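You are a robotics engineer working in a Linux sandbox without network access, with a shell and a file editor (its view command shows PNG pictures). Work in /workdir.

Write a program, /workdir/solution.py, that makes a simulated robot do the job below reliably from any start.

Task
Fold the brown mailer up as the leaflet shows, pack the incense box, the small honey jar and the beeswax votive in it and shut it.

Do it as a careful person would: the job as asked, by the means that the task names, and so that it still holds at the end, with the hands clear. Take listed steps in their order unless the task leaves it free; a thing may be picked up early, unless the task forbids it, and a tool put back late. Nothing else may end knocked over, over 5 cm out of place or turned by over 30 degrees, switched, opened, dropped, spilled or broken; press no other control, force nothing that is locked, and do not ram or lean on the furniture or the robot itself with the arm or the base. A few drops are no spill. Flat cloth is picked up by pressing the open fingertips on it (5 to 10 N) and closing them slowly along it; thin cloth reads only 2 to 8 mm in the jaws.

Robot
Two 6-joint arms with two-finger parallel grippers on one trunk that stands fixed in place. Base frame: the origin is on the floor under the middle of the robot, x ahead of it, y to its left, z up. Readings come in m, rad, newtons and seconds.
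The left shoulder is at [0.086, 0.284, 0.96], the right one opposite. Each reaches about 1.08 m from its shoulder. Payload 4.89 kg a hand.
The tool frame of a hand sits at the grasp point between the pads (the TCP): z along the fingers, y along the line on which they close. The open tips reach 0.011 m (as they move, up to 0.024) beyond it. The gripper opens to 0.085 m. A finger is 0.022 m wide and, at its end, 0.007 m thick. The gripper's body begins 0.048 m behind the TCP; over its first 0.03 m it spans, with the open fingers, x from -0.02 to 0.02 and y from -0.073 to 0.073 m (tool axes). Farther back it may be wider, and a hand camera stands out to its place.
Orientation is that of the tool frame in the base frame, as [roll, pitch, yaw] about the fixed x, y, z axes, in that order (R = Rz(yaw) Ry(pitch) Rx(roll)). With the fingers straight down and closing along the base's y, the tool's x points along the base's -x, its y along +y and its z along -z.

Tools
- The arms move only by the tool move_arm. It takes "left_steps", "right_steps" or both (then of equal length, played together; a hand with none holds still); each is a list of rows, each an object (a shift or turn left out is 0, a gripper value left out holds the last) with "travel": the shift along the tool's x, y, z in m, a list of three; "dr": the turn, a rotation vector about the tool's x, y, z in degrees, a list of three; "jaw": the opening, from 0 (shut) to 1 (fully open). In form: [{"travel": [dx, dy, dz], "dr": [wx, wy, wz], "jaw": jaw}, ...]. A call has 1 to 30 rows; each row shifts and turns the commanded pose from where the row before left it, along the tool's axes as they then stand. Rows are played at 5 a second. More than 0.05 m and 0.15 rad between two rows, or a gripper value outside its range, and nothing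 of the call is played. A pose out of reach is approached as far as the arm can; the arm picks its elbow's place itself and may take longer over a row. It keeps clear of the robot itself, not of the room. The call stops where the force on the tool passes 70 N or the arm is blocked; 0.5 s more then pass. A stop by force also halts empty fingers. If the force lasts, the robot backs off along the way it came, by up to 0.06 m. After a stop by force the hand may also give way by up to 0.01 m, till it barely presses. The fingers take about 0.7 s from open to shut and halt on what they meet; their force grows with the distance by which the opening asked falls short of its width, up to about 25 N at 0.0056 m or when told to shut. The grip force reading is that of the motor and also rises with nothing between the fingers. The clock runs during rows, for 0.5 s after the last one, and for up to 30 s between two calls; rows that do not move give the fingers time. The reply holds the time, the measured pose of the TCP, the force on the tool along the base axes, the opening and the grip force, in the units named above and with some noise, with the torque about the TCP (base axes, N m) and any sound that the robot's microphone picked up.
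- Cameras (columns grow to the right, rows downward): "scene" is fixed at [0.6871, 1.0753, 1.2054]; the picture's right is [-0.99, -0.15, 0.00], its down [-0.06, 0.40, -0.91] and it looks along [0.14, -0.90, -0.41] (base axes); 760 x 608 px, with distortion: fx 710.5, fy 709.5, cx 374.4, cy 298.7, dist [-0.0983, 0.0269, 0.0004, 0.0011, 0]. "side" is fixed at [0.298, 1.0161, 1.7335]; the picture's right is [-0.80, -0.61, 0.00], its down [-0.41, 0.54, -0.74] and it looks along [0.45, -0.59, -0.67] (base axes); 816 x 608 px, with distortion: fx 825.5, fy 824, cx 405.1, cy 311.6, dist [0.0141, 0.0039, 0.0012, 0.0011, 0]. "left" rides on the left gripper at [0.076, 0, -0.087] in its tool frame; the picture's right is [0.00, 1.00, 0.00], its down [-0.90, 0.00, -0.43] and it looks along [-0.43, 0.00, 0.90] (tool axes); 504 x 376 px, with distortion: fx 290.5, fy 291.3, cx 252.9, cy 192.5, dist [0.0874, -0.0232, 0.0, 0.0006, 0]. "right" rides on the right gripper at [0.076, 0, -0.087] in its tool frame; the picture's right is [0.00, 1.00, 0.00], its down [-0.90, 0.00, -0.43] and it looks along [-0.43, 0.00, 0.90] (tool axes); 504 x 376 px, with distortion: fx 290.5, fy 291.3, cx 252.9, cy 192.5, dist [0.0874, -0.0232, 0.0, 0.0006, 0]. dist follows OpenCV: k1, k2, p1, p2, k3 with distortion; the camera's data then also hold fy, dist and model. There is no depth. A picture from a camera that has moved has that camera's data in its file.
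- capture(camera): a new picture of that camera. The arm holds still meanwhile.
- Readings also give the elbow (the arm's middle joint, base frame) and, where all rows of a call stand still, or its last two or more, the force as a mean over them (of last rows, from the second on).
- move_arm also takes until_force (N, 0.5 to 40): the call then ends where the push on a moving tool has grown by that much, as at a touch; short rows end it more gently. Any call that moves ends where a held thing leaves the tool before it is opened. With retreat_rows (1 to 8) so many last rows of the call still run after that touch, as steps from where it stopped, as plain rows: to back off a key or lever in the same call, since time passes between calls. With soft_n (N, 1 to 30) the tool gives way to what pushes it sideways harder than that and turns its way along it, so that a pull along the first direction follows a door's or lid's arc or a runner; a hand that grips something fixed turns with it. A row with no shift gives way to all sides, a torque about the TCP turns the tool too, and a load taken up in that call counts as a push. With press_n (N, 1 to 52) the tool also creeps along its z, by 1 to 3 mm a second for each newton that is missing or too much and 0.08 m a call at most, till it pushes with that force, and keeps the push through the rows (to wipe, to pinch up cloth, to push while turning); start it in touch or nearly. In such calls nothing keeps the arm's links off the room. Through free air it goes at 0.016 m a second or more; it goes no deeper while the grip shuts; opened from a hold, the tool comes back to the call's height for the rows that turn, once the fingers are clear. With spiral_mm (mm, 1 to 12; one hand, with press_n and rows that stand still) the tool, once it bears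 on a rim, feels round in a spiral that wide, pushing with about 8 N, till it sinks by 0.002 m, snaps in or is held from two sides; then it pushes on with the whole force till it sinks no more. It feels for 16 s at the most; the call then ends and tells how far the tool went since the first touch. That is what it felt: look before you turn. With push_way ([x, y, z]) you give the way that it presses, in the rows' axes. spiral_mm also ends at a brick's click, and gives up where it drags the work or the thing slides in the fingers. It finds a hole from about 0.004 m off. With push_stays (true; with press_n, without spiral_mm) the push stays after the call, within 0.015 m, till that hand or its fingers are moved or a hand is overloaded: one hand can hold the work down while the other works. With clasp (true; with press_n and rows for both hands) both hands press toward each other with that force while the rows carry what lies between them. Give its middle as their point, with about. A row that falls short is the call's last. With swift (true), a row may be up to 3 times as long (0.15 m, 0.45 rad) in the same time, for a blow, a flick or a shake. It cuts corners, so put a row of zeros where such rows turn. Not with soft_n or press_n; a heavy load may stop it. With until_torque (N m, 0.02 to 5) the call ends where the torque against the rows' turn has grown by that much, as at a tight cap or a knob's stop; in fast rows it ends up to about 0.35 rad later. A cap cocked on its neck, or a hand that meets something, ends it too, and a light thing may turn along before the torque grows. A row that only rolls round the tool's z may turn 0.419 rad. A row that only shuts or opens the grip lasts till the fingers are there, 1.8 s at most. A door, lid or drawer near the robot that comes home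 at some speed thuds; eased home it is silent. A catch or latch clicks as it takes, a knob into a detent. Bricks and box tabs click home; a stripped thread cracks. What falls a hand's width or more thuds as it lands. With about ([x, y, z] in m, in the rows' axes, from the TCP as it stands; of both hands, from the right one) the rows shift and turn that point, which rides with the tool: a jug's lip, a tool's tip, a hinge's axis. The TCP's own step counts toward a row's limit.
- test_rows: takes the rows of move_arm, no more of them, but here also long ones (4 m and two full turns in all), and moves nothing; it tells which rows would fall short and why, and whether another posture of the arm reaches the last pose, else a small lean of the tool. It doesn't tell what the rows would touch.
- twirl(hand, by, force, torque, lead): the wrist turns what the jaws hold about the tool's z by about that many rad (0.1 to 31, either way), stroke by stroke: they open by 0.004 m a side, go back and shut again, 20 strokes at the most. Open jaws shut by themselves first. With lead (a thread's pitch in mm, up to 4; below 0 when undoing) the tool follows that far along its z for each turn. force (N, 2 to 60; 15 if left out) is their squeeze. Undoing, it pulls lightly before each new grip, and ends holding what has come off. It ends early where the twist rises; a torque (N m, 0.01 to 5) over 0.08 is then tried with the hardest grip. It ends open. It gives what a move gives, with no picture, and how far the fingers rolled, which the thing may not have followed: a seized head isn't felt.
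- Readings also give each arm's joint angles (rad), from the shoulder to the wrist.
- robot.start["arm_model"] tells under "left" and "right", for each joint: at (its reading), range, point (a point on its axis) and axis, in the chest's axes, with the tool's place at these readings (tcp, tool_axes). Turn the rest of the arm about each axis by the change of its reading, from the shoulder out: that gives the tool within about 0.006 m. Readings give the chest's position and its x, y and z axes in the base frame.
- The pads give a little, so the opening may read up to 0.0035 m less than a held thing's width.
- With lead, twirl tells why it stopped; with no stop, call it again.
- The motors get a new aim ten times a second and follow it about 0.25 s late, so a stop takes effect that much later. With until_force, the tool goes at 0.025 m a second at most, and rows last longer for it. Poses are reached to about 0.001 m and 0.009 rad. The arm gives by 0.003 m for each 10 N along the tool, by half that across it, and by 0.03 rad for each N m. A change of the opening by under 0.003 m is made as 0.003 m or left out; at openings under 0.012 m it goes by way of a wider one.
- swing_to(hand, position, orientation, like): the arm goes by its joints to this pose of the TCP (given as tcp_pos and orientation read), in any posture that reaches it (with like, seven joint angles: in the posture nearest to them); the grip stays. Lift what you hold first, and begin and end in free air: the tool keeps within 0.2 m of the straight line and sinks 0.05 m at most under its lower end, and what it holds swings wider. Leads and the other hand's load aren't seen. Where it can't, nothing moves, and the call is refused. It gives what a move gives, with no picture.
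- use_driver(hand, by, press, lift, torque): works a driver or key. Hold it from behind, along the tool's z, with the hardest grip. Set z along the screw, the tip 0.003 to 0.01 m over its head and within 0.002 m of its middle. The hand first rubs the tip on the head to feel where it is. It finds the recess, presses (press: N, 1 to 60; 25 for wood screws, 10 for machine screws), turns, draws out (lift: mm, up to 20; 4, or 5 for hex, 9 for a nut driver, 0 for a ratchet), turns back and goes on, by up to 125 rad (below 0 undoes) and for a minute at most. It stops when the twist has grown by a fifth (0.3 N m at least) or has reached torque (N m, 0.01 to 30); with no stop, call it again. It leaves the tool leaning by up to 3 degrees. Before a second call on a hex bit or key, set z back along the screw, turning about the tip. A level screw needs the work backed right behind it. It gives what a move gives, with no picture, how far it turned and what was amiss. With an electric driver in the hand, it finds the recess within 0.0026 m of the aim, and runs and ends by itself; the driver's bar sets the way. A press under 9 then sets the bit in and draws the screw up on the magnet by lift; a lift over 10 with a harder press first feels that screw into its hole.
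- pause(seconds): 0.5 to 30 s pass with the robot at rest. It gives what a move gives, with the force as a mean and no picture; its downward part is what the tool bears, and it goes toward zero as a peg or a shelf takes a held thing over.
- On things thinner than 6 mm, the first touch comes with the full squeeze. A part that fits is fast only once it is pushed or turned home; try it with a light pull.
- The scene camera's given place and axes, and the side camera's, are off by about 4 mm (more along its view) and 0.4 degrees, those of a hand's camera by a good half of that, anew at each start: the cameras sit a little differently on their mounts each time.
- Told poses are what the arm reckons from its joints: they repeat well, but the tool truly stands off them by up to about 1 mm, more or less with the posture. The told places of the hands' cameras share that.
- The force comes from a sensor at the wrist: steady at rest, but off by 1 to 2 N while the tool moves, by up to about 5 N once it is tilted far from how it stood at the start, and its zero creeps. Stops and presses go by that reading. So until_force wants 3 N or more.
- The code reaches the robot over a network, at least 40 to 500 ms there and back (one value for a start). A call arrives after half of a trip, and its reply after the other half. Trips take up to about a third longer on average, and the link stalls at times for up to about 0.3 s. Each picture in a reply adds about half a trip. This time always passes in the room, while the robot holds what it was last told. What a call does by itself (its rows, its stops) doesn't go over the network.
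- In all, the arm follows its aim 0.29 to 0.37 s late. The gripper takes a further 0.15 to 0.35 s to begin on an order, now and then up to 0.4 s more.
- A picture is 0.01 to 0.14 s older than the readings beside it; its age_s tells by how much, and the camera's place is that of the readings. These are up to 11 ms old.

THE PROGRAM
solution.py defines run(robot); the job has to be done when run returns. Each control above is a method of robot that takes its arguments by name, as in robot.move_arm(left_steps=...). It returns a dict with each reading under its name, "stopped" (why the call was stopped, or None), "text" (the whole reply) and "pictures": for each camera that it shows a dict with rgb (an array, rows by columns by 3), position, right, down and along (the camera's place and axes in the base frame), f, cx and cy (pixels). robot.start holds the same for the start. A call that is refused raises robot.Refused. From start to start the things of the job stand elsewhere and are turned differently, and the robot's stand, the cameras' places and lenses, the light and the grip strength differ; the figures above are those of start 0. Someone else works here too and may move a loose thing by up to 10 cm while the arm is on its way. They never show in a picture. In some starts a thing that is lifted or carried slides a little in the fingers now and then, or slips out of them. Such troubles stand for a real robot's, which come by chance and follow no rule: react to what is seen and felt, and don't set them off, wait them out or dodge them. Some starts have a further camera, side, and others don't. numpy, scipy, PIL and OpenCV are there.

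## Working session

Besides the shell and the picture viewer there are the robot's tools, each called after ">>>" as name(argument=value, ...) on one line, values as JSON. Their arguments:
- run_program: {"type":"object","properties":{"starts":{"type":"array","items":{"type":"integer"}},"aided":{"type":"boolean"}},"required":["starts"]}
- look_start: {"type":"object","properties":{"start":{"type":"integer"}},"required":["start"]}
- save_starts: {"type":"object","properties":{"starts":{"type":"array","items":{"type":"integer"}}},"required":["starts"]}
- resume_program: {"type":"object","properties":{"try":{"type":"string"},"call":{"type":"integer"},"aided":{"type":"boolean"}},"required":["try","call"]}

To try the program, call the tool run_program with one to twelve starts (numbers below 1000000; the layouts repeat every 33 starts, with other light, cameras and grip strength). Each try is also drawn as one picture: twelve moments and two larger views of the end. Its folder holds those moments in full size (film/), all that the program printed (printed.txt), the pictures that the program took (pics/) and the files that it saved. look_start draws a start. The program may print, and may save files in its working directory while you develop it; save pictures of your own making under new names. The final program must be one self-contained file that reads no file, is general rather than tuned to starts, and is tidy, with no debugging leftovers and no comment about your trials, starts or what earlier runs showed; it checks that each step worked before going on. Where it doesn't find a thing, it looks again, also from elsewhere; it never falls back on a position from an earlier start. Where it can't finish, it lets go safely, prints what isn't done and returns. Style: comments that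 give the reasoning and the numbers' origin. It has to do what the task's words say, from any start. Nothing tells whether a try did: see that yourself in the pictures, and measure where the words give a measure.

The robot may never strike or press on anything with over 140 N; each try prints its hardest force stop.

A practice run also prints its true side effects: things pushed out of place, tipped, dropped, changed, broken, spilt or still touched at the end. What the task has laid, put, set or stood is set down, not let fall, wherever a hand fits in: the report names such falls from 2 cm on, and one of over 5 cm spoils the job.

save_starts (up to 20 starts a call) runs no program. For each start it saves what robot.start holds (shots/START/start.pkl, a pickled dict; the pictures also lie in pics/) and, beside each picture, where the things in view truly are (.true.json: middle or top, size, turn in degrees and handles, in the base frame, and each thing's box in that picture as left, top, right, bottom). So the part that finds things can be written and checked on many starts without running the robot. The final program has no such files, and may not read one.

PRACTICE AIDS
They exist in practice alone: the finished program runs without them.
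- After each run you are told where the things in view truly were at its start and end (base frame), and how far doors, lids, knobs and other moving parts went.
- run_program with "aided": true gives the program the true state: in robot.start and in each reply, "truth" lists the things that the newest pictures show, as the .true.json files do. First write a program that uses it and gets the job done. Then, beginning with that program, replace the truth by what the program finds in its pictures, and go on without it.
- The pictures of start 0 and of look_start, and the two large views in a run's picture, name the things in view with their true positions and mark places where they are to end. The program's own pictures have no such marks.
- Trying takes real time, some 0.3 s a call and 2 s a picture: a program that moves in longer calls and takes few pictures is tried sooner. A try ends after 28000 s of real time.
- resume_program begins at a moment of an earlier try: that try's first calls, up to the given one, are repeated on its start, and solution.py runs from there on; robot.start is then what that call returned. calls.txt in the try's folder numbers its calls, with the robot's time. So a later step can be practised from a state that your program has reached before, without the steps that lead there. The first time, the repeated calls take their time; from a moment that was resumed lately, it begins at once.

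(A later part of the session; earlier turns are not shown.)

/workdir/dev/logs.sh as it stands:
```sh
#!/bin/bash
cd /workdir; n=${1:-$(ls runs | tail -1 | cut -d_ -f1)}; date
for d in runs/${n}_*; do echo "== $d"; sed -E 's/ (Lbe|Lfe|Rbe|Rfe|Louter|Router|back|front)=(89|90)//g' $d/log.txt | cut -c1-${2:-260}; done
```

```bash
                self.note("slip")
                self.let_go(hand, 85.0)
                self.look()
                self.find_again(name)
        raise Trouble(f"the {name} couldn't be packed")

    # ------------------------------------------------------------ placing the blank
    def drag(self, spots):
        """Fingertips pressed on the flat card take it along; spots is {hand: [(point, axes), ...]}."""
        a = self.a
        self.press({h: (touching(*way[0], -Z), way[0][1], 0.0) for h, way in spots.items()}, 12)
        a.move({h: [(p + a.goal[h][0] - way[0][0], R) for p, R in way[1:]] for h, way in spots.items()}, step=15)
        self.lift(*spots)

    def lay_lid_forward(self):
        """Bring the flat blank to the lane and turn its lid out over the table's edge."""
        calibrated = False
        for _ in range(14):
            start, turn = self.place.at(PIVOT + Z * CARD), wrap(90 - self.mailer["yaw"])
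            to = np.array([self.edge + (175 if abs(turn) < 50 else 130), self.lane, start[2]])
            if abs(start[1] - self.lane) > 45 or abs(start[0] - to[0]) > 70:
                self.drag({self.hand_for(start) if abs(start[1] - self.lane) > 45 else self.hands()[0]: [(start, DOWN), (start + (to - start) * 1.08, DOWN)]})
                self.mailer.update(x=self.mailer["x"] + to[0] - start[0], y=self.mailer["y"] + to[1] - start[1])
            elif not calibrated:
                if len(self.views) != 2:
                    self.look()
                calibrated = self.calibrate()
                continue
            elif abs(turn) < 3 and abs(start[0] - to[0]) < 7 and abs(start[1] - to[1]) < 15:
                return
            else:
                stroke = np.clip(turn * 1.15, -70, 70)
                steps = [(start + (to - start) * k, rot(Z, stroke * (k - 0.5))) for k in np.linspace(0, 1, 2 + int(abs(stroke) / 5))]
                self.drag({h: [(middle + R @ Y * SIGN[h] * 120, R @ DOWN) for middle, R in steps] for h in HANDS})
                yaw = self.mailer["yaw"] + stroke / 1.15
                self.mailer.update(zip("xy", to - rot(Z, yaw) @ PIVOT), yaw=yaw)
            self.look()
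        raise Trouble("the blank couldn't be laid at the table's edge")

    def move_by_flap(self, x, within):
        """Take the upright tuck flap from above and turn the mailer on the table till its front faces the robot."""
        a, hand, goal = self.a, self.hands()[0], Place(x, self.lane, -90, self.table)
        for _ in range(4):
            P = self.place
            turn = wrap(goal.yaw - P.yaw)
            if abs(turn) < 3 and abs(P.origin[0] - x) < within and abs(P.origin[1] - self.lane) < 15:
                return
            R, t = panel_frames(self.mailer)["tuck flap"]
            grip = R @ [0, HALF_WIDTH + WALL + LID + 34, 0] + t

            def poses(roll, t):
                return [(P.at(grip) + (goal.at(grip * [1, 0, 1] + Y * HALF_WIDTH) - P.at(grip)) * k, rot(Z, P.yaw + t * k + roll + 90) @ DOWN)
                        for k in np.linspace(0, 1, 2 + int(abs(t) / 15))]
            options = [(roll, t) for roll in (90, -90) for t in (turn, turn - np.sign(turn) * 360) if abs(t) < 200]
            path = poses(*min(options, key=lambda o: max(abs(joints_for(hand, *pose)[5]) for pose in poses(*o))))
            self.aside(other(hand))
            self.travel({hand: (*path[0], 85.0)})
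            a.move({hand: [(*path[0], g) for g in (40, 10, 0, 0, 0)]})
            self.note("flap gripped", hand)
            a.move({hand: path}, step=20)
            a.move({hand: [(*path[-1], g) for g in (20, 60, 60)]})
            self.mailer.update(x=x, y=self.lane, yaw=-90.0)
            self.look()
        raise Trouble("the mailer couldn't be turned to face the robot")

    # ------------------------------------------------------------ folding
    def stroke(self, hand, end, there, back, arrive=True):
        """Come up along the fingers, sweep through the knots `there`, dwell, ease off through `back` and draw away."""
        a = self.a
        there, back = (self.place.path(sweep(end, knots)) for knots in (there, [there[-1], *back]))
        before, after = ((p - R[:, 2] * 20, R, 0.0) for p, R, _ in (there[0], back[-1]))
        if arrive:
            self.travel({hand: (before[0] - X * 10, *before[1:])}, 100)
        a.move({hand: [before, *there]}, step=25)
        for _ in range(6):
            if (short := a.pose(hand)[0][2] - there[-1][0][2]) < 0.7 or a.force(hand)[2] > 45:
                break
            a.shift(hand, -Z * min(short + 1, 4))
        a.rest(hand, rows=4)
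        self.note("bent", *HANDS)
        a.move({hand: [*back, after]}, step=30)

    def raise_long_wall(self, end):
        name = "back wall" if end > 0 else "front wall"
        pusher, holder = self.hands()
        s = self.side_of(holder)
        R = leaning(self.place.R @ X * s, 36)
        self.aside(pusher)
        self.press({holder: (touching(self.place.at([s * 140, -24 if end > 0 else 8, CARD]), R, -Z), R, 0.0)}, 32)
        x = s * (55 if end > 0 else 60)
        over, back = [on_wall(125, x), on_wall(FLATTEN, x, 51)], [on_wall(125, x), on_wall(72, x)]
        if end > 0:
            self.stroke(pusher, end, [*(under_edge(f, 218, 30, x) for f in (-3, 15, 30)), (55, 200, 11, 30, x), (132, 198, 9, 85, x)],
                        [(52, 200, 12, 22, x)])
            self.stroke(pusher, end, [on_wall(55, x), *over], back, arrive=False)
        else:
            self.stroke(pusher, end, [*(under_edge(f, WALL, 42, x) for f in (-8, 17, 42)), on_wall(77, x), *over], back)
        self.a.shift(pusher, -X * 40)
        self.lift(holder)
        self.mailer[name] = 94.0
        self.mailer.update({f"{side} {name[:-5]} ear": -40.0 for side in HANDS})
        self.look(**{name: (0, 40, 70, 94)})

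    def hold_base(self, hand):
        R = rot(Y, 12) @ rot(X, 10) @ aim(-Z, -X)
        self.press({hand: self.world(hand, [(touching(np.array([40.0, 0, CARD]), R, -Z), R, 0.0)])[0]}, 20)

    def fold_ears(self, hand):
        self.aside(hand)
        self.hold_base(other(hand))
        for end, away in ((1, np.array([45.0, 15, 15])), (-1, np.array([0.0, -25, 15]))):
            there = [ear_pose(end, e) for e in np.linspace(-60, 155, 15)]
            back = [ear_pose(end, e) for e in (130, 110, 90, 70)]
            p, R, _ = there[0]
            self.approach(hand, (p + away, R, 0.0), 110)
            self.play(hand, there, step=25)
            self.a.rest(hand, rows=3)
            self.note("ear", *HANDS)
            self.play(hand, back + [(back[-1][0] + [60, -5 * end, 25], back[-1][1], 0.0)])
        self.aside(hand)
        ears = [f"{hand} {end} ear" for end in ("back", "front")]
        self.mailer.update(dict.fromkeys(ears, 84.0))
        self.look(**dict.fromkeys(ears, (-40, 20, 84)))

    def raise_side(self, hand):
        there = [side_pose(f, 0) for f in np.linspace(-4, 90, 10)] + [side_pose(90, f) for f in np.linspace(15, 105, 7)]
        back = [side_pose(*f) for f in ((90, 80), (88, 55), (65, 50), (38, 45))]
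        p, R, _ = there[0]
        self.approach(hand, (p - Y * 25, R, 0.0), 100)
        self.play(hand, there, step=25)
        self.a.rest(hand, rows=3)
        self.note("side over", *HANDS)
        self.play(hand, back + [(back[-1][0] + [25, -25, 10], back[-1][1], 0.0)])

    def roll_side(self, hand):
        a = self.a
        there = [roll_pose(f, 55, 80) for f in (30, 50, 70, 90)]
        self.approach(hand, there[0], 150)
        self.play(hand, there + [roll_pose(90, f, f) for f in range(80, 161, 10)], step=20)
        self.note("rolled", *HANDS)
        p, R, _ = roll_pose(90, 180, 180)
        a.clicks = 0
        for _ in range(4):
            self.play(hand, [(p + Z * 3, R, 14.0)] + [(p + Z * 4, R, 0.0)] * 3)
            self.note("pinched", hand)
            if a.opening(hand) < 10.5:
                break
            self.play(hand, [(p, R, 24.0)] * 2)
        for depth in (6, 11, 15, 18, 21, 24, 27):
            self.play(hand, [(p - Z * depth, R, 0.0)] * 2, step=4)
            self.note(f"down {depth}", hand)
            if a.clicks >= 2 or a.force(hand)[2] > 56:
                break
        a.go(hand, a.pose(hand)[0] - Z * 2, step=8)
        if a.clicks < 2:
            raise Trouble(f"the {hand} wall's tabs didn't click home")
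        self.mailer.update({f"{hand} {part}": 90.0 for part in ("outer wall", "wall top", "inner wall", "front ear", "back ear")})

    def fold_sides(self):
        first, second = self.hands()
        self.aside(first)
        self.hold_base(second)
        self.raise_side(first)
        self.roll_side(first)
        self.lift(second, by=110)
        self.aside(second)
        self.raise_side(second)
        self.roll_side(second)
        self.a.move({h: [(self.a.pose(h)[0], self.a.goal[h][1], 25.0)] * 3 for h in HANDS})
        self.lift(*HANDS, by=80)
        self.mailer.update({"back wall": 90.0, "front wall": 90.0})
        self.look()

    def fold_wing(self, hand):
        a, holder = self.a, other(hand)
        self.aside(hand)
        p, R, _ = flap_pose(0, 0, -11, 25)
        self.approach(holder, (p + Z * 40, R, 60.0))
        self.play(holder, [(p, R, 60.0)], until_force=5)
        self.play(holder, [(p, R, g) for g in (30, 10, 0, 0)])
        self.note("lid held", holder)
        there = [wing_pose(f) for f in np.linspace(-10, 167, 15)]
        self.approach(hand, (there[0][0] + [20, 15, 15], there[0][1], 0.0), 170)
        self.play(hand, there, step=25)
        a.rest(hand, rows=3)
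        self.note("wing over", *HANDS)
        back = [wing_pose(f) for f in (140, 120, 100, 80, 72)]
        self.play(hand, back + [(back[-1][0] + [50, 0, 20], back[-1][1], 0.0)])
        self.aside(hand)
        self.play(holder, [(p, R, 30.0), (p, R, 40.0), (p + Z * 90, R, 40.0)])
        self.mailer[f"{hand} lid wing"] = 90.0
        self.look(**{f"{hand} lid wing": (0, 45, 90)})

    def bend_flap(self):
        hand, holder = self.hands()
        self.aside(hand)
        self.press({holder: self.world(holder, [wall_top_pose()])[0]}, 22)
        p, R, _ = flap_pose(0, 0, 22, 0)
        self.approach(hand, (p + Z * 30, R, 60.0))
        self.play(hand, [(p, R, g) for g in (60, 30, 10, 0, 0)])
        self.play(hand, [flap_pose(-20 * k, 114 * k, 22, 0) for k in np.linspace(0, 1, 17)])
        self.a.rest(hand, rows=3)
        self.note("flap bent", *HANDS)
        self.play(hand, [flap_pose(-20 + 16 * k, 114 - 52 * k, 22, 0) for k in np.linspace(0, 1, 8)])
        self.play(hand, [flap_pose(-4, 62, 22, 0, g) for g in (20, 40, 40)] + [flap_pose(-4, 62, 70, 0, 40)])
        self.lift(holder)
        self.mailer["tuck flap"] = 60.0
        self.look(**{"tuck flap": (0, 30, 60)})

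    def shut(self):
        a, (hand, holder) = self.a, self.hands()
        self.aside(hand)
        self.press({holder: self.world(holder, [wall_top_pose()])[0]}, 22)
        self.approach(hand, behind_pose(-8, 14, 72, -13))
        self.play(hand, [behind_pose(lid, d, 72, -13) for lid, d in ((0, 14), (10, 15), (20, 18), (30, 22), (40, 25))], step=15)
        self.note("wings in", *HANDS)
        self.play(hand, [astride_pose(*k) for k in ((40, 58, 25, 35), (43, 72, 26, 33), (46, 86, 28, 32), (48, 100, 29, 31), (50, 112, 30, 30))], step=8, turn=5)
        self.note("astride", *HANDS)
        self.play(hand, [astride_pose(lid, 112, 30, 30) for lid in (58, 66)], step=8, turn=5)
        self.note("flap in", *HANDS)
        self.play(hand, [behind_pose(67, 30, 50, 25)] * 2 + [behind_pose(lid, d, 50, 15) for lid, d in ((74, 27), (81, 24), (90, 22), (96, 22))], step=5)
        self.note("home", *HANDS)
        self.lift(*HANDS)
        self.mailer.update({"lid": 90.0, "tuck flap": 90.0})
        self.look(lid=(0, 30, 55, 70, 90))

    def steps(self):
        return [("find", self.find_things), ("clear", self.clear_room), ("lay", self.lay_lid_forward),
                ("back", lambda: self.raise_long_wall(1)), ("turn", lambda: self.move_by_flap(self.edge + 25, 9)),
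                ("front", lambda: self.raise_long_wall(-1)), ("turn2", lambda: self.move_by_flap(self.edge + 25, 11)),
                ("ears1", lambda: self.fold_ears(self.hands()[1])), ("ears2", lambda: self.fold_ears(self.hands()[0])),
                ("sides", self.fold_sides), ("back on", lambda: self.move_by_flap(self.edge + 102, 15)),
                *((n, lambda n=n: self.pack(n)) for n in PACKING),
                *((h + " wing", lambda h=h: self.fold_wing(h)) for h in HANDS),
                ("flap", self.bend_flap), ("shut", self.shut), ("aside", lambda: self.aside(*HANDS))]

    def note(self, tag, *hands):
        pass


class Mishap(Trouble):
    pass


def radius_of(name):
    return np.linalg.norm(GOODS[name][0], axis=1).max()


def open_gap(width):
    return min(width + 28, 85.0)
E
python3 - <<'E'
import re
s=open('/workdir/dev/job.py').read()
i=s.index("        return min([50, *(np.hypot(np.linalg.norm((points - c)");j=s.index("    def plan_grasp")
s=s[:i]+'''        return min((np.hypot(np.maximum(np.linalg.norm((points - c)[:, :2], axis=1) - r, 0), np.maximum(points[:, 2] - c[2] - h, 0)).min()
                    for c, r, h in self.obstacles(name)), default=np.inf)

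'''+s[j:]
open('/workdir/dev/job.py','w').write(s)
s=open('/workdir/dev/core.py').read()
s=s.replace("import re\n","import re\nfrom itertools import product\n")
s=s.replace('''        self.gap = {h: min(85.0, self.opening(h)) for h in HANDS}
''','''        self.gap = {h: min(85.0, self.opening(h)) for h in HANDS}
        self.clicks = 0
''')
s=s.replace('''            self.note(stopped)
''','''            self.clicks += sum(line.count("click") for line in self.read["text"].split("\\n") if line.startswith("heard"))
            self.note(stopped)
''')
open('/workdir/dev/core.py','w').write(s)
s=open('/workdir/dev/see.py').read()
s=s.replace('''

def _circle(''','''

def mismatch(views, state):
    """The pixels in which the mailer's silhouettes and the pictures contradict each other."""
    count = 0
    for view in views:
        mask = silhouette(view, mailer_shape(state)) > 0
        count += (mask & view.table).sum() + (~mask & view.card).sum() + 0.3 * (mask & ~view.card & (view.free > 0)).sum()
    return count


def locate_mailer(views, state, choices):
    """The mailer's state as the views show it, starting from what it should be; None if they don't show it."""
    state = dict(state)
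    folds = {n: 2.0 if state.get(n) in (None, 90.0) else 8.0 for n in PANELS if n in state or n == "lid" and "back wall" in state}
    for anew in (False, True):
        if anew:
            near = [np.arange(-180, 181, 6) + state[k] for k in "xy"]
            state, _ = search_mailer(views, state, state["yaw"] + np.arange(-60, 61, 4), *near)
        for name, angles in choices.items():
            state[name] = min(angles, key=lambda f: mismatch(views, {**state, name: f}) + 150 * (f != angles[-1]))
        found, agree, share = fit(views, mailer_shape, state, {"x": 15, "y": 15, "yaw": 5, **folds, **dict.fromkeys(choices, 12)}, card_maps)
        if DEBUG: DEBUG(f"   fit {agree} {share:.2f}")
        if agree > 80 and share > 0.65:
            return found
    return None


def table_edge(views, z):
    """The x of the table's near edge, which runs along y."""
    xs, steps = np.arange(450, 760, 1.0), []
    for view in views:
        uv = view.project(grid(xs, view.position[1] + np.arange(-300, 300, 5), z))
        table, bare = _pick(view.table, uv, False), _pick((view.free > 0) & ~view.table & ~view.card, uv, False)
        for on, off in zip(table.T, bare.T):
            i = np.argmax(np.convolve(on, np.ones(20), "valid") > 19)
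            if i > 10 and off[i - 10:i - 3].all():
                steps.append(xs[i])
    return float(np.median(steps)) if len(steps) > 20 else None


REACH = np.arange(560, 1200, 3), np.arange(-950, 950, 3)


def _circle(''')
s=s.replace('''        if DEBUG: print(f"   {merit''','''        if DEBUG and merit > 0.2 and len(names) == 1: DEBUG(f"   {merit''')
open('/workdir/dev/see.py','w').write(s)
E
cat > dev/dbg.py <<'E'


# ---------------------------------------------------------------- practice only
import traceback, pickle
np.set_printoptions(precision=1, suppress=True, linewidth=200)
_LOG = []; _REC = []; KNOWN = {}; TRUE = {}
def log(*a):
    _LOG.append(' '.join(str(x) for x in a))
    open('log.txt', 'w').write('\n'.join(_LOG) + '\n')
DEBUG = log
def _note(self, stopped):
    extra = [l for l in self.read['text'].split('\n') if not l.startswith(('clock', 'left_', 'right_', 'chest', 'left joints', 'right joints', 'stops so', 'stopped'))]
    if extra: log('   text:', self.read['clock'], extra)
    if stopped and 'as much as was asked' not in stopped: log('   STOP:', self.read['clock'], stopped.replace('; the commanded pose is now the measured one', ''), [f.name for f in traceback.extract_stack()[-6:-2]])
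Arms.note = _note
class Counted:
    def __init__(s, r, n=0): s.r = r; s.n = n; s.start = r.start; s.Refused = r.Refused; s.job = None
    def __getattr__(s, k):
        f = getattr(s.r, k)
        def g(**kw):
            s.n += 1; o = f(**kw)
            TRUE.update({t['name'].replace('brown mailer ', ''): t for t in o.get('truth', [])})
            if k == 'capture' and s.job and kw['camera'] in HANDS:
                h = kw['camera']; pic = dict(o['pictures'][h]); pic.pop('rgb'); a = s.job.a
                if 'truth' in o: a.read['truth'] = o['truth']
                _REC.append((s.n, h, pic, (*a.pose(h), a.opening(h)), dict(TRUE), dict(s.job.mailer), s.job.cameras[h].mount.copy()))
                pickle.dump(_REC, open('rec.pkl', 'wb'))
            return o
        return g
def things(a): return {t['name'].replace('brown mailer ', ''): t for t in a.read.get('truth', [])}
def short(n): return n.replace('left ', 'L').replace('right ', 'R').replace(' wall', '').replace('lid ', '').replace('front ear', 'fe').replace('back ear', 'be').replace('wall ', '').replace('tuck ', '')
def true_angles(T):
    A = {n: t['now'] for n, t in T.items() if 'now' in t}
    m = T.get('brown mailer')
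    if m:
        for n, t in T.items():
            if n.endswith(' ear'):
                w = n.split()[1] + ' wall'; ax = np.array(t['axis']) @ rot(Z, m['yaw'])
                if abs(ax[2]) > 0.05: ax = ax * np.sign(ax[2]); A.setdefault(w, np.degrees(np.arctan2(ax[2], ax[1] * (1 if w[0] == 'b' else -1))))
    return A
_SHOWN = {}
def _jnote(self, tag, *hands):
    a = self.a; T = things(a); m = TRUE.get('brown mailer'); A = true_angles(T); KNOWN.update(A); M = self.mailer
    s = f"{tag} #{a.robot.n} t={a.read['clock']:.0f} "
    if tag.startswith(('look', 'found', 'calib')):
        s += f"({M['x']:.0f},{M['y']:.0f},{M['yaw']:.0f}) "
        if m: s += f"err({M['x'] - m['centre'][0] * 1000:.1f},{M['y'] - m['centre'][1] * 1000:.1f},{wrap(M['yaw'] - m['yaw']):.1f}) "
        if not tag.startswith('look'): s += f"z={M['z']:.1f} edge={self.edge:.0f} " + ' '.join(str(c.mount) for c in self.cameras.values())
        s += ' '.join(f"{short(n)}={M[n]:.0f}/{KNOWN.get(n, 0):.0f}" for n in PANELS if n in M and (abs(M[n] - KNOWN.get(n, 0)) > 4 or abs(_SHOWN.get(n, 0) - KNOWN.get(n, 0)) > 3))
        _SHOWN.update(KNOWN)
    else:
        if m and (np.hypot(M['x'] - m['centre'][0] * 1000, M['y'] - m['centre'][1] * 1000) > 2.5 or m['tilt']): s += f"box off({m['centre'][0] * 1000 - M['x']:.0f},{m['centre'][1] * 1000 - M['y']:.0f},{wrap(m['yaw'] - M['yaw']):.0f}) tilt {m['tilt']} "
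        s += ' '.join(f"{short(n)}={v:.0f}" for n, v in sorted(A.items()) if abs(v - _SHOWN.get(n, 0)) >= 3)
    for n, t in TRUE.items():
        for g in GOODS:
            if g in n and m:
                c = np.array(t['centre']) * 1000
                if g in self.goods and (tag.startswith(('found', 'look', 'slip')) or tag == f'close look at {g}'):
                    e = np.array([self.goods[g]['x'], self.goods[g]['y']]) - c[:2]
                    if np.hypot(*e) > 4 or g in tag or t['tilt']: s += f" {g[:3]} err{e} tilt {t['tilt']}"
                elif g not in self.goods and tag.startswith(('look', 'pushed')):
                    l = Place(m['centre'][0] * 1000, m['centre'][1] * 1000, m['yaw']).local(c).round()
                    if np.abs(_SHOWN.get(g, 0) - l).max() > 2: s += f" {g[:3]} in{l} yaw {wrap(t['yaw'] - m['yaw']):.0f} tilt {t['tilt']}"; _SHOWN[g] = l
    for h in hands: s += f" | {h[0]} F{a.force(h).round().astype(int)} e{(a.pose(h)[0] - a.goal[h][0]).round().astype(int)} g{a.opening(h):.1f}"
    log(s)
Job.note = _jnote
def _checked_travel(self, *args, _t=Job.travel, **kw):
    a = self.a; job = self
    def move(paths, **o):
        rows = a._rows(paths, 25, 8); worst = (99,)
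        for i in range(len(next(iter(rows.values())))):
            W = {}
            for h in HANDS:
                p, R, g = rows[h][i] if h in rows else (*a.goal[h], a.gap[h])
                tips, rest = coarse(g); A = arm_pts(h, p, R); W[h] = {'h': np.vstack([tips, rest])[::2] @ R.T + p, **({'arm': A[::2]} if A is not None else {})}
                if h in rows and 1 < i < len(rows[h]) - 1 and 'x' in job.mailer and p[2] < 1010:
                    for k, d in {**card_clear(W[h], job.place, job.mailer, 8), **table_clear(W[h], job.edge or 598, 4)}.items(): worst = min(worst, (round(d), h, i, len(rows[h]), k))
            d = hands_clear(*W.values())
            if d < 25: worst = min(worst, (round(d - 17), 'hands-17', i))
        if worst[0] < 3: log('   CLOSE', worst, [f.name for f in traceback.extract_stack()[-6:-3]])
        del a.move
        return a.move(paths, **o)
    a.move = move
    return _t(self, *args, **kw)
CHECK = False
def save_state(j, name):
    return dict(step=name, call=j.robot.n, mailer=dict(j.mailer), goods={k: dict(v) for k, v in j.goods.items()}, edge=j.edge, lane=j.lane,
                cams={h: (c.mount.tolist(), c.table_colour.tolist()) for h, c in j.cameras.items()}, gap=dict(j.a.gap))
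def restore(j, st):
    j.mailer, j.goods, j.edge, j.lane = st['mailer'], st['goods'], st['edge'], st['lane']; j.robot.n = st['call']
    for h, (m, c) in st['cams'].items(): j.cameras[h].mount, j.cameras[h].table_colour = np.array(m), np.array(c, np.float32)
RESUME = None; UNTIL = None
def run(robot):
    import json
    try:
        r = Counted(robot); j = r.job = Job(r); saved = []
        if CHECK: Job.travel = _checked_travel
        steps = j.steps()
        if RESUME: restore(j, RESUME); steps = steps[[n for n, _ in steps].index(RESUME['step']):]
        for name, step in steps:
            if 'x' in j.mailer: saved.append(save_state(j, name)); json.dump(saved, open('states.json', 'w'), default=float)
            if name == UNTIL: break
            log(f'=== {name} #{r.n}')
            step()
        log('=== END')
    except Exception:
        log(traceback.format_exc()[-900:])
E
cat > dev/b.sh <<'E'
#!/bin/bash
# b.sh [until-step] [run_dir step]: build the practice version, optionally to resume at a step of an earlier run
cd /workdir; cat dev/{core,see,poses,job,chk,dbg}.py > solution.py
[ -n "$1" ] && [ "$1" != - ] && echo "UNTIL='$1'" >> solution.py
[ -n "$2" ] && python3 -c "
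import json,sys
s=[s for s in json.load(open('runs/$2/states.json')) if s['step']=='$3'][-1];print('resume $2 call',s['call'],file=sys.stderr);print('RESUME=',repr(s))" >> solution.py
[ -n "$CHECK" ] && echo "CHECK=True" >> solution.py
python3 -m py_compile solution.py
E
chmod +x dev/b.sh; CHECK=1 dev/b.sh back; python3 -m pyflakes solution.py 2>&1 | head
```

```text
python3.13: No module named pyflakes
```

>>> run_program(starts=[3,31], aided=true)

```text
start 3: the program ran to its end; ended at 173 s after 90 calls; force stops 0; side effects: none; picture: runs/040_start3/film.png
truly, at the start (base frame, m): brown mailer middle [0.751, 0.258, 0.741], turned -100.0 degrees; incense box middle [0.817, -0.125, 0.753], turned -23.0 degrees; brown mailer inside top [0.754, 0.258, 0.743], turned -100.0 degrees; small honey jar middle [0.861, 0.47, 0.759], turned 47.0 degrees; beeswax votive middle [0.936, 0.481, 0.756], turned 3.0 degrees; brown mailer left front ear middle [0.691, 0.393, 0.741], turned to -0.0 degrees (shut 90.0, open 0.0); brown mailer front wall middle [0.669, 0.273, 0.741], turned to -0.0 degrees (shut 90.0, open 0.0); brown mailer right inner wall middle [0.716, 0.06, 0.741], turned to 0.0 degrees (shut 90.0, open 0.0); brown mailer right wall top middle [0.722, 0.093, 0.741], turned to 0.0 degrees (shut 90.0, open 0.0); brown mailer left wall top middle [0.779, 0.424, 0.741], turned to 0.0 degrees (shut 90.0, open 0.0); brown mailer left outer wall middle [0.773, 0.39, 0.741], turned to -0.0 degrees (shut 90.0, open 0.0); brown mailer left inner wall middle [0.785, 0.457, 0.741], turned to 0.0 degrees (shut 90.0, open 0.0); brown mailer right front ear middle [0.649, 0.151, 0.741], turned to -0.0 degrees (shut 90.0, open 0.0); brown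 mailer right outer wall middle [0.728, 0.126, 0.741], turned to -0.0 degrees (shut 90.0, open 0.0)
truly, at the end (base frame, m): brown mailer middle [0.791, 0.103, 0.742], turned 91.0 degrees; incense box middle [0.755, -0.24, 0.753], turned -1.0 degrees; brown mailer inside top [0.787, 0.103, 0.743], turned 91.0 degrees; small honey jar middle [0.817, 0.54, 0.759], turned 37.0 degrees; beeswax votive middle [0.936, 0.481, 0.756], turned 3.0 degrees; brown mailer right back ear middle [0.708, 0.225, 0.742], turned to 0.1 degrees (shut 90.0, open 0.0); brown mailer left back ear middle [0.711, -0.021, 0.741], turned to -0.0 degrees (shut 90.0, open 0.0); brown mailer right outer wall middle [0.789, 0.237, 0.741], turned to -0.0 degrees (shut 90.0, open 0.0); brown mailer left outer wall middle [0.792, -0.031, 0.742], turned to -0.0 degrees (shut 90.0, open 0.0); brown mailer left lid wing middle [0.628, -0.013, 0.742], turned to 0.1 degrees (shut 90.0, open 0.0); brown mailer right lid wing middle [0.625, 0.215, 0.742], turned to 0.1 degrees (shut 90.0, open 0.0); brown mailer right wall top middle [0.789, 0.271, 0.742], turned to 0.0 degrees (shut 90.0, open 0.0); brown mailer left wall top middle [0.793, -0.065, 0.742], turned to 0.0 degrees (shut 90.0, open 0.0); brown mailer left inner wall middle [0.793, -0.098, 0.742], turned to 0.0 degrees (shut 90.0, open 0.0); brown mailer back wall middle [0.708, 0.102, 0.742], turned to -0.0 degrees (shut 90.0, open 0.0); brown mailer right inner wall middle [0.788, 0.304, 0.742], turned to -0.0 degrees (shut 90.0, open 0.0)
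truly, parts that move: brown mailer left front ear turns from 90 (shut) to 0 (open) degrees: -0 at the start, -0 to 0.1 on the way, 0.1 at the end; brown mailer front wall turns from 90 (shut) to 0 (open) degrees: -0 at the start, -0 to 0.1 on the way, 0 at the end; brown mailer right inner wall turns from 90 (shut) to 0 (open) degrees: 0 at the start, 0 to 0 on the way, -0 at the end; brown mailer right wall top turns from 90 (shut) to 0 (open) degrees: 0 at the start, 0 to 0 on the way, 0 at the end; brown mailer left wall top turns from 90 (shut) to 0 (open) degrees: 0 at the start, 0 to 0 on the way, 0 at the end; brown mailer left outer wall turns from 90 (shut) to 0 (open) degrees: -0 at the start, -0 to -0 on the way, -0 at the end; brown mailer left inner wall turns from 90 (shut) to 0 (open) degrees: 0 at the start, 0 to 0 on the way, 0 at the end; brown mailer right front ear turns from 90 (shut) to 0 (open) degrees: -0 at the start, -0 to 0.1 on the way, 0.1 at the end

start 31: the program ran to its end; ended at 153 s after 90 calls; force stops 0; side effects: none; picture: runs/040_start31/film.png
truly, at the start (base frame, m): brown mailer middle [0.787, 0.23, 0.741], turned -85.0 degrees; incense box middle [1.007, -0.016, 0.753], turned 12.0 degrees; brown mailer inside top [0.791, 0.23, 0.743], turned -85.0 degrees; small honey jar middle [0.802, 0.518, 0.759], turned 128.0 degrees; beeswax votive middle [0.908, 0.428, 0.756], turned -30.0 degrees; brown mailer right front ear middle [0.715, 0.1, 0.741], turned to -0.0 degrees (shut 90.0, open 0.0); brown mailer right inner wall middle [0.803, 0.029, 0.741], turned to 0.0 degrees (shut 90.0, open 0.0); brown mailer right wall top middle [0.8, 0.062, 0.741], turned to 0.0 degrees (shut 90.0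, open 0.0); brown mailer right outer wall middle [0.797, 0.096, 0.741], turned to -0.0 degrees (shut 90.0, open 0.0); brown mailer left front ear middle [0.695, 0.346, 0.741], turned to -0.0 degrees (shut 90.0, open 0.0); brown mailer front wall middle [0.704, 0.223, 0.741], turned to -0.0 degrees (shut 90.0, open 0.0); brown mailer left inner wall middle [0.771, 0.43, 0.741], turned to 0.0 degrees (shut 90.0, open 0.0); brown mailer left wall top middle [0.773, 0.397, 0.741], turned to 0.0 degrees (shut 90.0, open 0.0); brown mailer left outer wall middle [0.776, 0.363, 0.741], turned to -0.0 degrees (shut 90.0, open 0.0); brown mailer right back ear middle [0.878, 0.114, 0.741], turned to 0.0 degrees (shut 90.0, open 0.0)
truly, at the end (base frame, m): brown mailer middle [0.792, 0.1, 0.742], turned 90.0 degrees; incense box middle [0.952, -0.18, 0.753], turned 0.0 degrees; brown mailer inside top [0.788, 0.1, 0.743], turned 90.0 degrees; small honey jar middle [0.802, 0.518, 0.759], turned 128.0 degrees; beeswax votive middle [0.908, 0.428, 0.756], turned -30.0 degrees; brown mailer left back ear middle [0.711, -0.023, 0.742], turned to 0.1 degrees (shut 90.0, open 0.0); brown mailer right back ear middle [0.71, 0.223, 0.742], turned to 0.0 degrees (shut 90.0, open 0.0); brown mailer right outer wall middle [0.792, 0.234, 0.741], turned to -0.0 degrees (shut 90.0, open 0.0); brown mailer left outer wall middle [0.792, -0.034, 0.741], turned to -0.0 degrees (shut 90.0, open 0.0); brown mailer left lid wing middle [0.628, -0.014, 0.742], turned to 0.1 degrees (shut 90.0, open 0.0); brown mailer right lid wing middle [0.627, 0.214, 0.742], turned to 0.1 degrees (shut 90.0, open 0.0); brown mailer right wall top middle [0.792, 0.268, 0.742], turned to 0.1 degrees (shut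 90.0, open 0.0); brown mailer left wall top middle [0.792, -0.068, 0.742], turned to 0.0 degrees (shut 90.0, open 0.0); brown mailer right inner wall middle [0.792, 0.301, 0.742], turned to 0.0 degrees (shut 90.0, open 0.0); brown mailer back wall middle [0.709, 0.1, 0.742], turned to 0.0 degrees (shut 90.0, open 0.0); brown mailer left inner wall middle [0.792, -0.101, 0.742], turned to 0.0 degrees (shut 90.0, open 0.0)
truly, parts that move: brown mailer right front ear turns from 90 (shut) to 0 (open) degrees: -0 at the start, -0 to -0 on the way, 0 at the end; brown mailer right inner wall turns from 90 (shut) to 0 (open) degrees: 0 at the start, 0 to 0 on the way, 0 at the end; brown mailer right wall top turns from 90 (shut) to 0 (open) degrees: 0 at the start, 0 to 0.1 on the way, 0.1 at the end; brown mailer right outer wall turns from 90 (shut) to 0 (open) degrees: -0 at the start, -0 to -0 on the way, -0 at the end; brown mailer left front ear turns from 90 (shut) to 0 (open) degrees: -0 at the start, -0 to 0.1 on the way, 0.1 at the end; brown mailer front wall turns from 90 (shut) to 0 (open) degrees: -0 at the start, -0 to 0.1 on the way, 0 at the end; brown mailer left inner wall turns from 90 (shut) to 0 (open) degrees: 0 at the start, 0 to 0 on the way, 0 at the end; brown mailer left wall top turns from 90 (shut) to 0 (open) degrees: 0 at the start, 0 to 0 on the way, 0 at the end
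```

```bash
cd /workdir && dev/logs.sh
```

```text
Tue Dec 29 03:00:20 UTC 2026
== runs/040_start3
=== find #0
found #8 t=10 (749,257,-100) err(-2.2,-1.1,0.2) z=740.5 edge=596 [0. 0. 0. 0. 0. 0.] [0. 0. 0. 0. 0. 0.]
=== clear #8
park incense box ('right', np.float64(157.21436759908187), 10, 42.0) at [ 756.  -240.   740.5] #8 t=10 
   0.93 0.93 incense box 815 -128 -23
   0.93 0.93 incense box 815 -128 157
close look at incense box #12 t=21  inc err[-1.6 -3.3] tilt 0
gripped incense box #15 t=28  | r F[-1  1  1] e[ 0 -1  1] g41.8
set incense box 0.9 #18 t=35  | r F[0 1 1] e[0 0 0] g41.8
park honey jar ('left', -170.0, 10, 46.0) at [816.  540.  740.5] #20 t=39 
   0.73 0.73 honey jar 859 470 0
close look at honey jar #24 t=47  hon err[-1.6 -0.2] tilt 0
gripped honey jar #27 t=54  | l F[0 0 1] e[0 0 0] g45.7
set honey jar 0.4 #30 t=61  | l F[0 0 1] e[0 0 0] g45.7
=== lay #32
pressed #35 t=72  | l F[-3  1 11] e[0 0 5] g0.0
   fit 868 0.81
look #41 t=81 (709,121,-96) err(-1.5,-3.0,0.5) 
calibrated 0.85 #49 t=96 (710,123,-97) err(-0.5,-0.8,0.4) z=741.6 edge=596 [-0.1  0.7  1.2 -0.1  0.   0. ] [ 0.9 -1.8  0.6 -0.3  0.2  0.2]
pressed #53 t=106  | l F[ 1  1 11] e[-1  1  5] g0.0 | r F[-2 -1 12] e[0 0 6] g0.0
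   fit 816 0.93
look #59 t=116 (711,130,-154) err(-0.1,-0.3,0.2) 
pressed #64 t=126  | l F[ 1  2 11] e[0 1 5] g0.0 | r F[-1  1 13] e[0 1 7] g0.0
   fit 43 0.06
   fit 649 0.95
look #70 t=135 (717,133,-193) err(-0.2,0.0,0.0) 
pressed #74 t=144  | l F[-1  0 11] e[-1  1  6] g0.0 | r F[-2 -1 12] e[1 0 6] g0.0
   fit 74 0.09
   fit 664 0.87
look #80 t=153 (740,118,-239) err(-0.4,-0.9,0.1) 
pressed #84 t=162  | l F[-3  1 11] e[-2  1  6] g0.0 | r F[-2 -1 12] e[0 0 7] g0.0
   fit 774 0.91
look #90 t=172 (790,102,-269) err(-0.7,-0.6,-0.4) 
=== END
== runs/040_start31
=== find #0
found #8 t=10 (783,225,-85) err(-4.2,-4.9,-0.3) z=742.1 edge=594 [0. 0. 0. 0. 0. 0.] [0. 0. 0. 0. 0. 0.] inc err[-3.5 -5.5] tilt 0 hon err[-4.9 -4.5] tilt 0 vot err[-3.1 -3.8] tilt 0
=== clear #8
park incense box ('right', np.float64(-168.32383456675188), 38, 42.0) at [ 949.  -180.   742.1] #8 t=10 box off(4,5,0) tilt 0 
   0.88 0.88 incense box 1005 -20 12
   0.35 0.35 incense box 982 -24 10
   0.31 0.31 incense box 1020 -31 101
   0.30 0.30 incense box 1014 -3 103
   0.24 0.28 incense box 977 -11 97
close look at incense box #12 t=20 box off(4,5,0) tilt 0  inc err[-1.5 -3.6] tilt 0
gripped incense box #15 t=26 box off(4,5,0) tilt 0  | r F[0 1 0] e[0 0 0] g41.2
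set incense box -0.3 #18 t=33 box off(4,5,0) tilt 0  | r F[1 1 1] e[0 0 0] g41.2
=== lay #20
pressed #25 t=46 box off(4,5,0) tilt 0  | l F[ 0  1 11] e[1 0 6] g0.0
   fit 852 0.79
look #31 t=55 (712,114,-83) err(-2.5,-4.1,0.1)  hon err[-4.9 -4.5] tilt 0 vot err[-3.1 -3.8] tilt 0
calibrated 0.90 #39 t=68 (715,117,-83) err(-0.0,-1.0,-0.1) z=741.4 edge=594 [ 1.2  0.7  3.  -0.2  0.1  0.2] [ 1.3 -1.5  0.6 -0.4  0.2  0.1]
pressed #43 t=78  | l F[-3  0 12] e[ 1 -1  6] g0.0 | r F[ 0  0 12] e[1 1 5] g0.0
   fit 805 0.94
look #49 t=87 (706,77,-26) err(-0.6,-1.1,-0.2)  hon err[-4.9 -4.5] tilt 0 vot err[-3.1 -3.8] tilt 0
pressed #53 t=94  | l F[-3  1 13] e[1 0 6] g0.0 | r F[ 0 -2 12] e[1 1 6] g0.0
   fit 42 0.06
   fit 652 0.95
look #59 t=103 (716,69,14) err(-0.1,-1.1,-0.1)  hon err[-4.9 -4.5] tilt 0 vot err[-3.1 -3.8] tilt 0
pressed #62 t=110  | l F[-2  0 11] e[1 0 5] g0.0 | r F[-2 -1 12] e[ 0 -1  5] g0.0
   fit 79 0.09
   fit 661 0.88
look #68 t=119 (735,81,59) err(-0.4,-1.0,0.3)  hon err[-4.9 -4.5] tilt 0 vot err[-3.1 -3.8] tilt 0
pressed #73 t=128  | l F[ 1 -1 12] e[ 2 -1  7] g0.0 | r F[ 0 -1 12] e[1 0 5] g0.0
   fit 764 0.90
look #79 t=137 (785,97,89) err(0.0,-1.0,0.1)  hon err[-4.9 -4.5] tilt 0 vot err[-3.1 -3.8] tilt 0
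pressed #84 t=146  | l F[-1  1 12] e[2 0 6] g0.0 | r F[ 0  1 12] e[1 1 6] g0.0
   fit 767 0.90
look #90 t=152 (791,99,90) err(-0.6,-1.0,-0.0)  hon err[-4.9 -4.5] tilt 0 vot err[-3.1 -3.8] tilt 0
=== END
```

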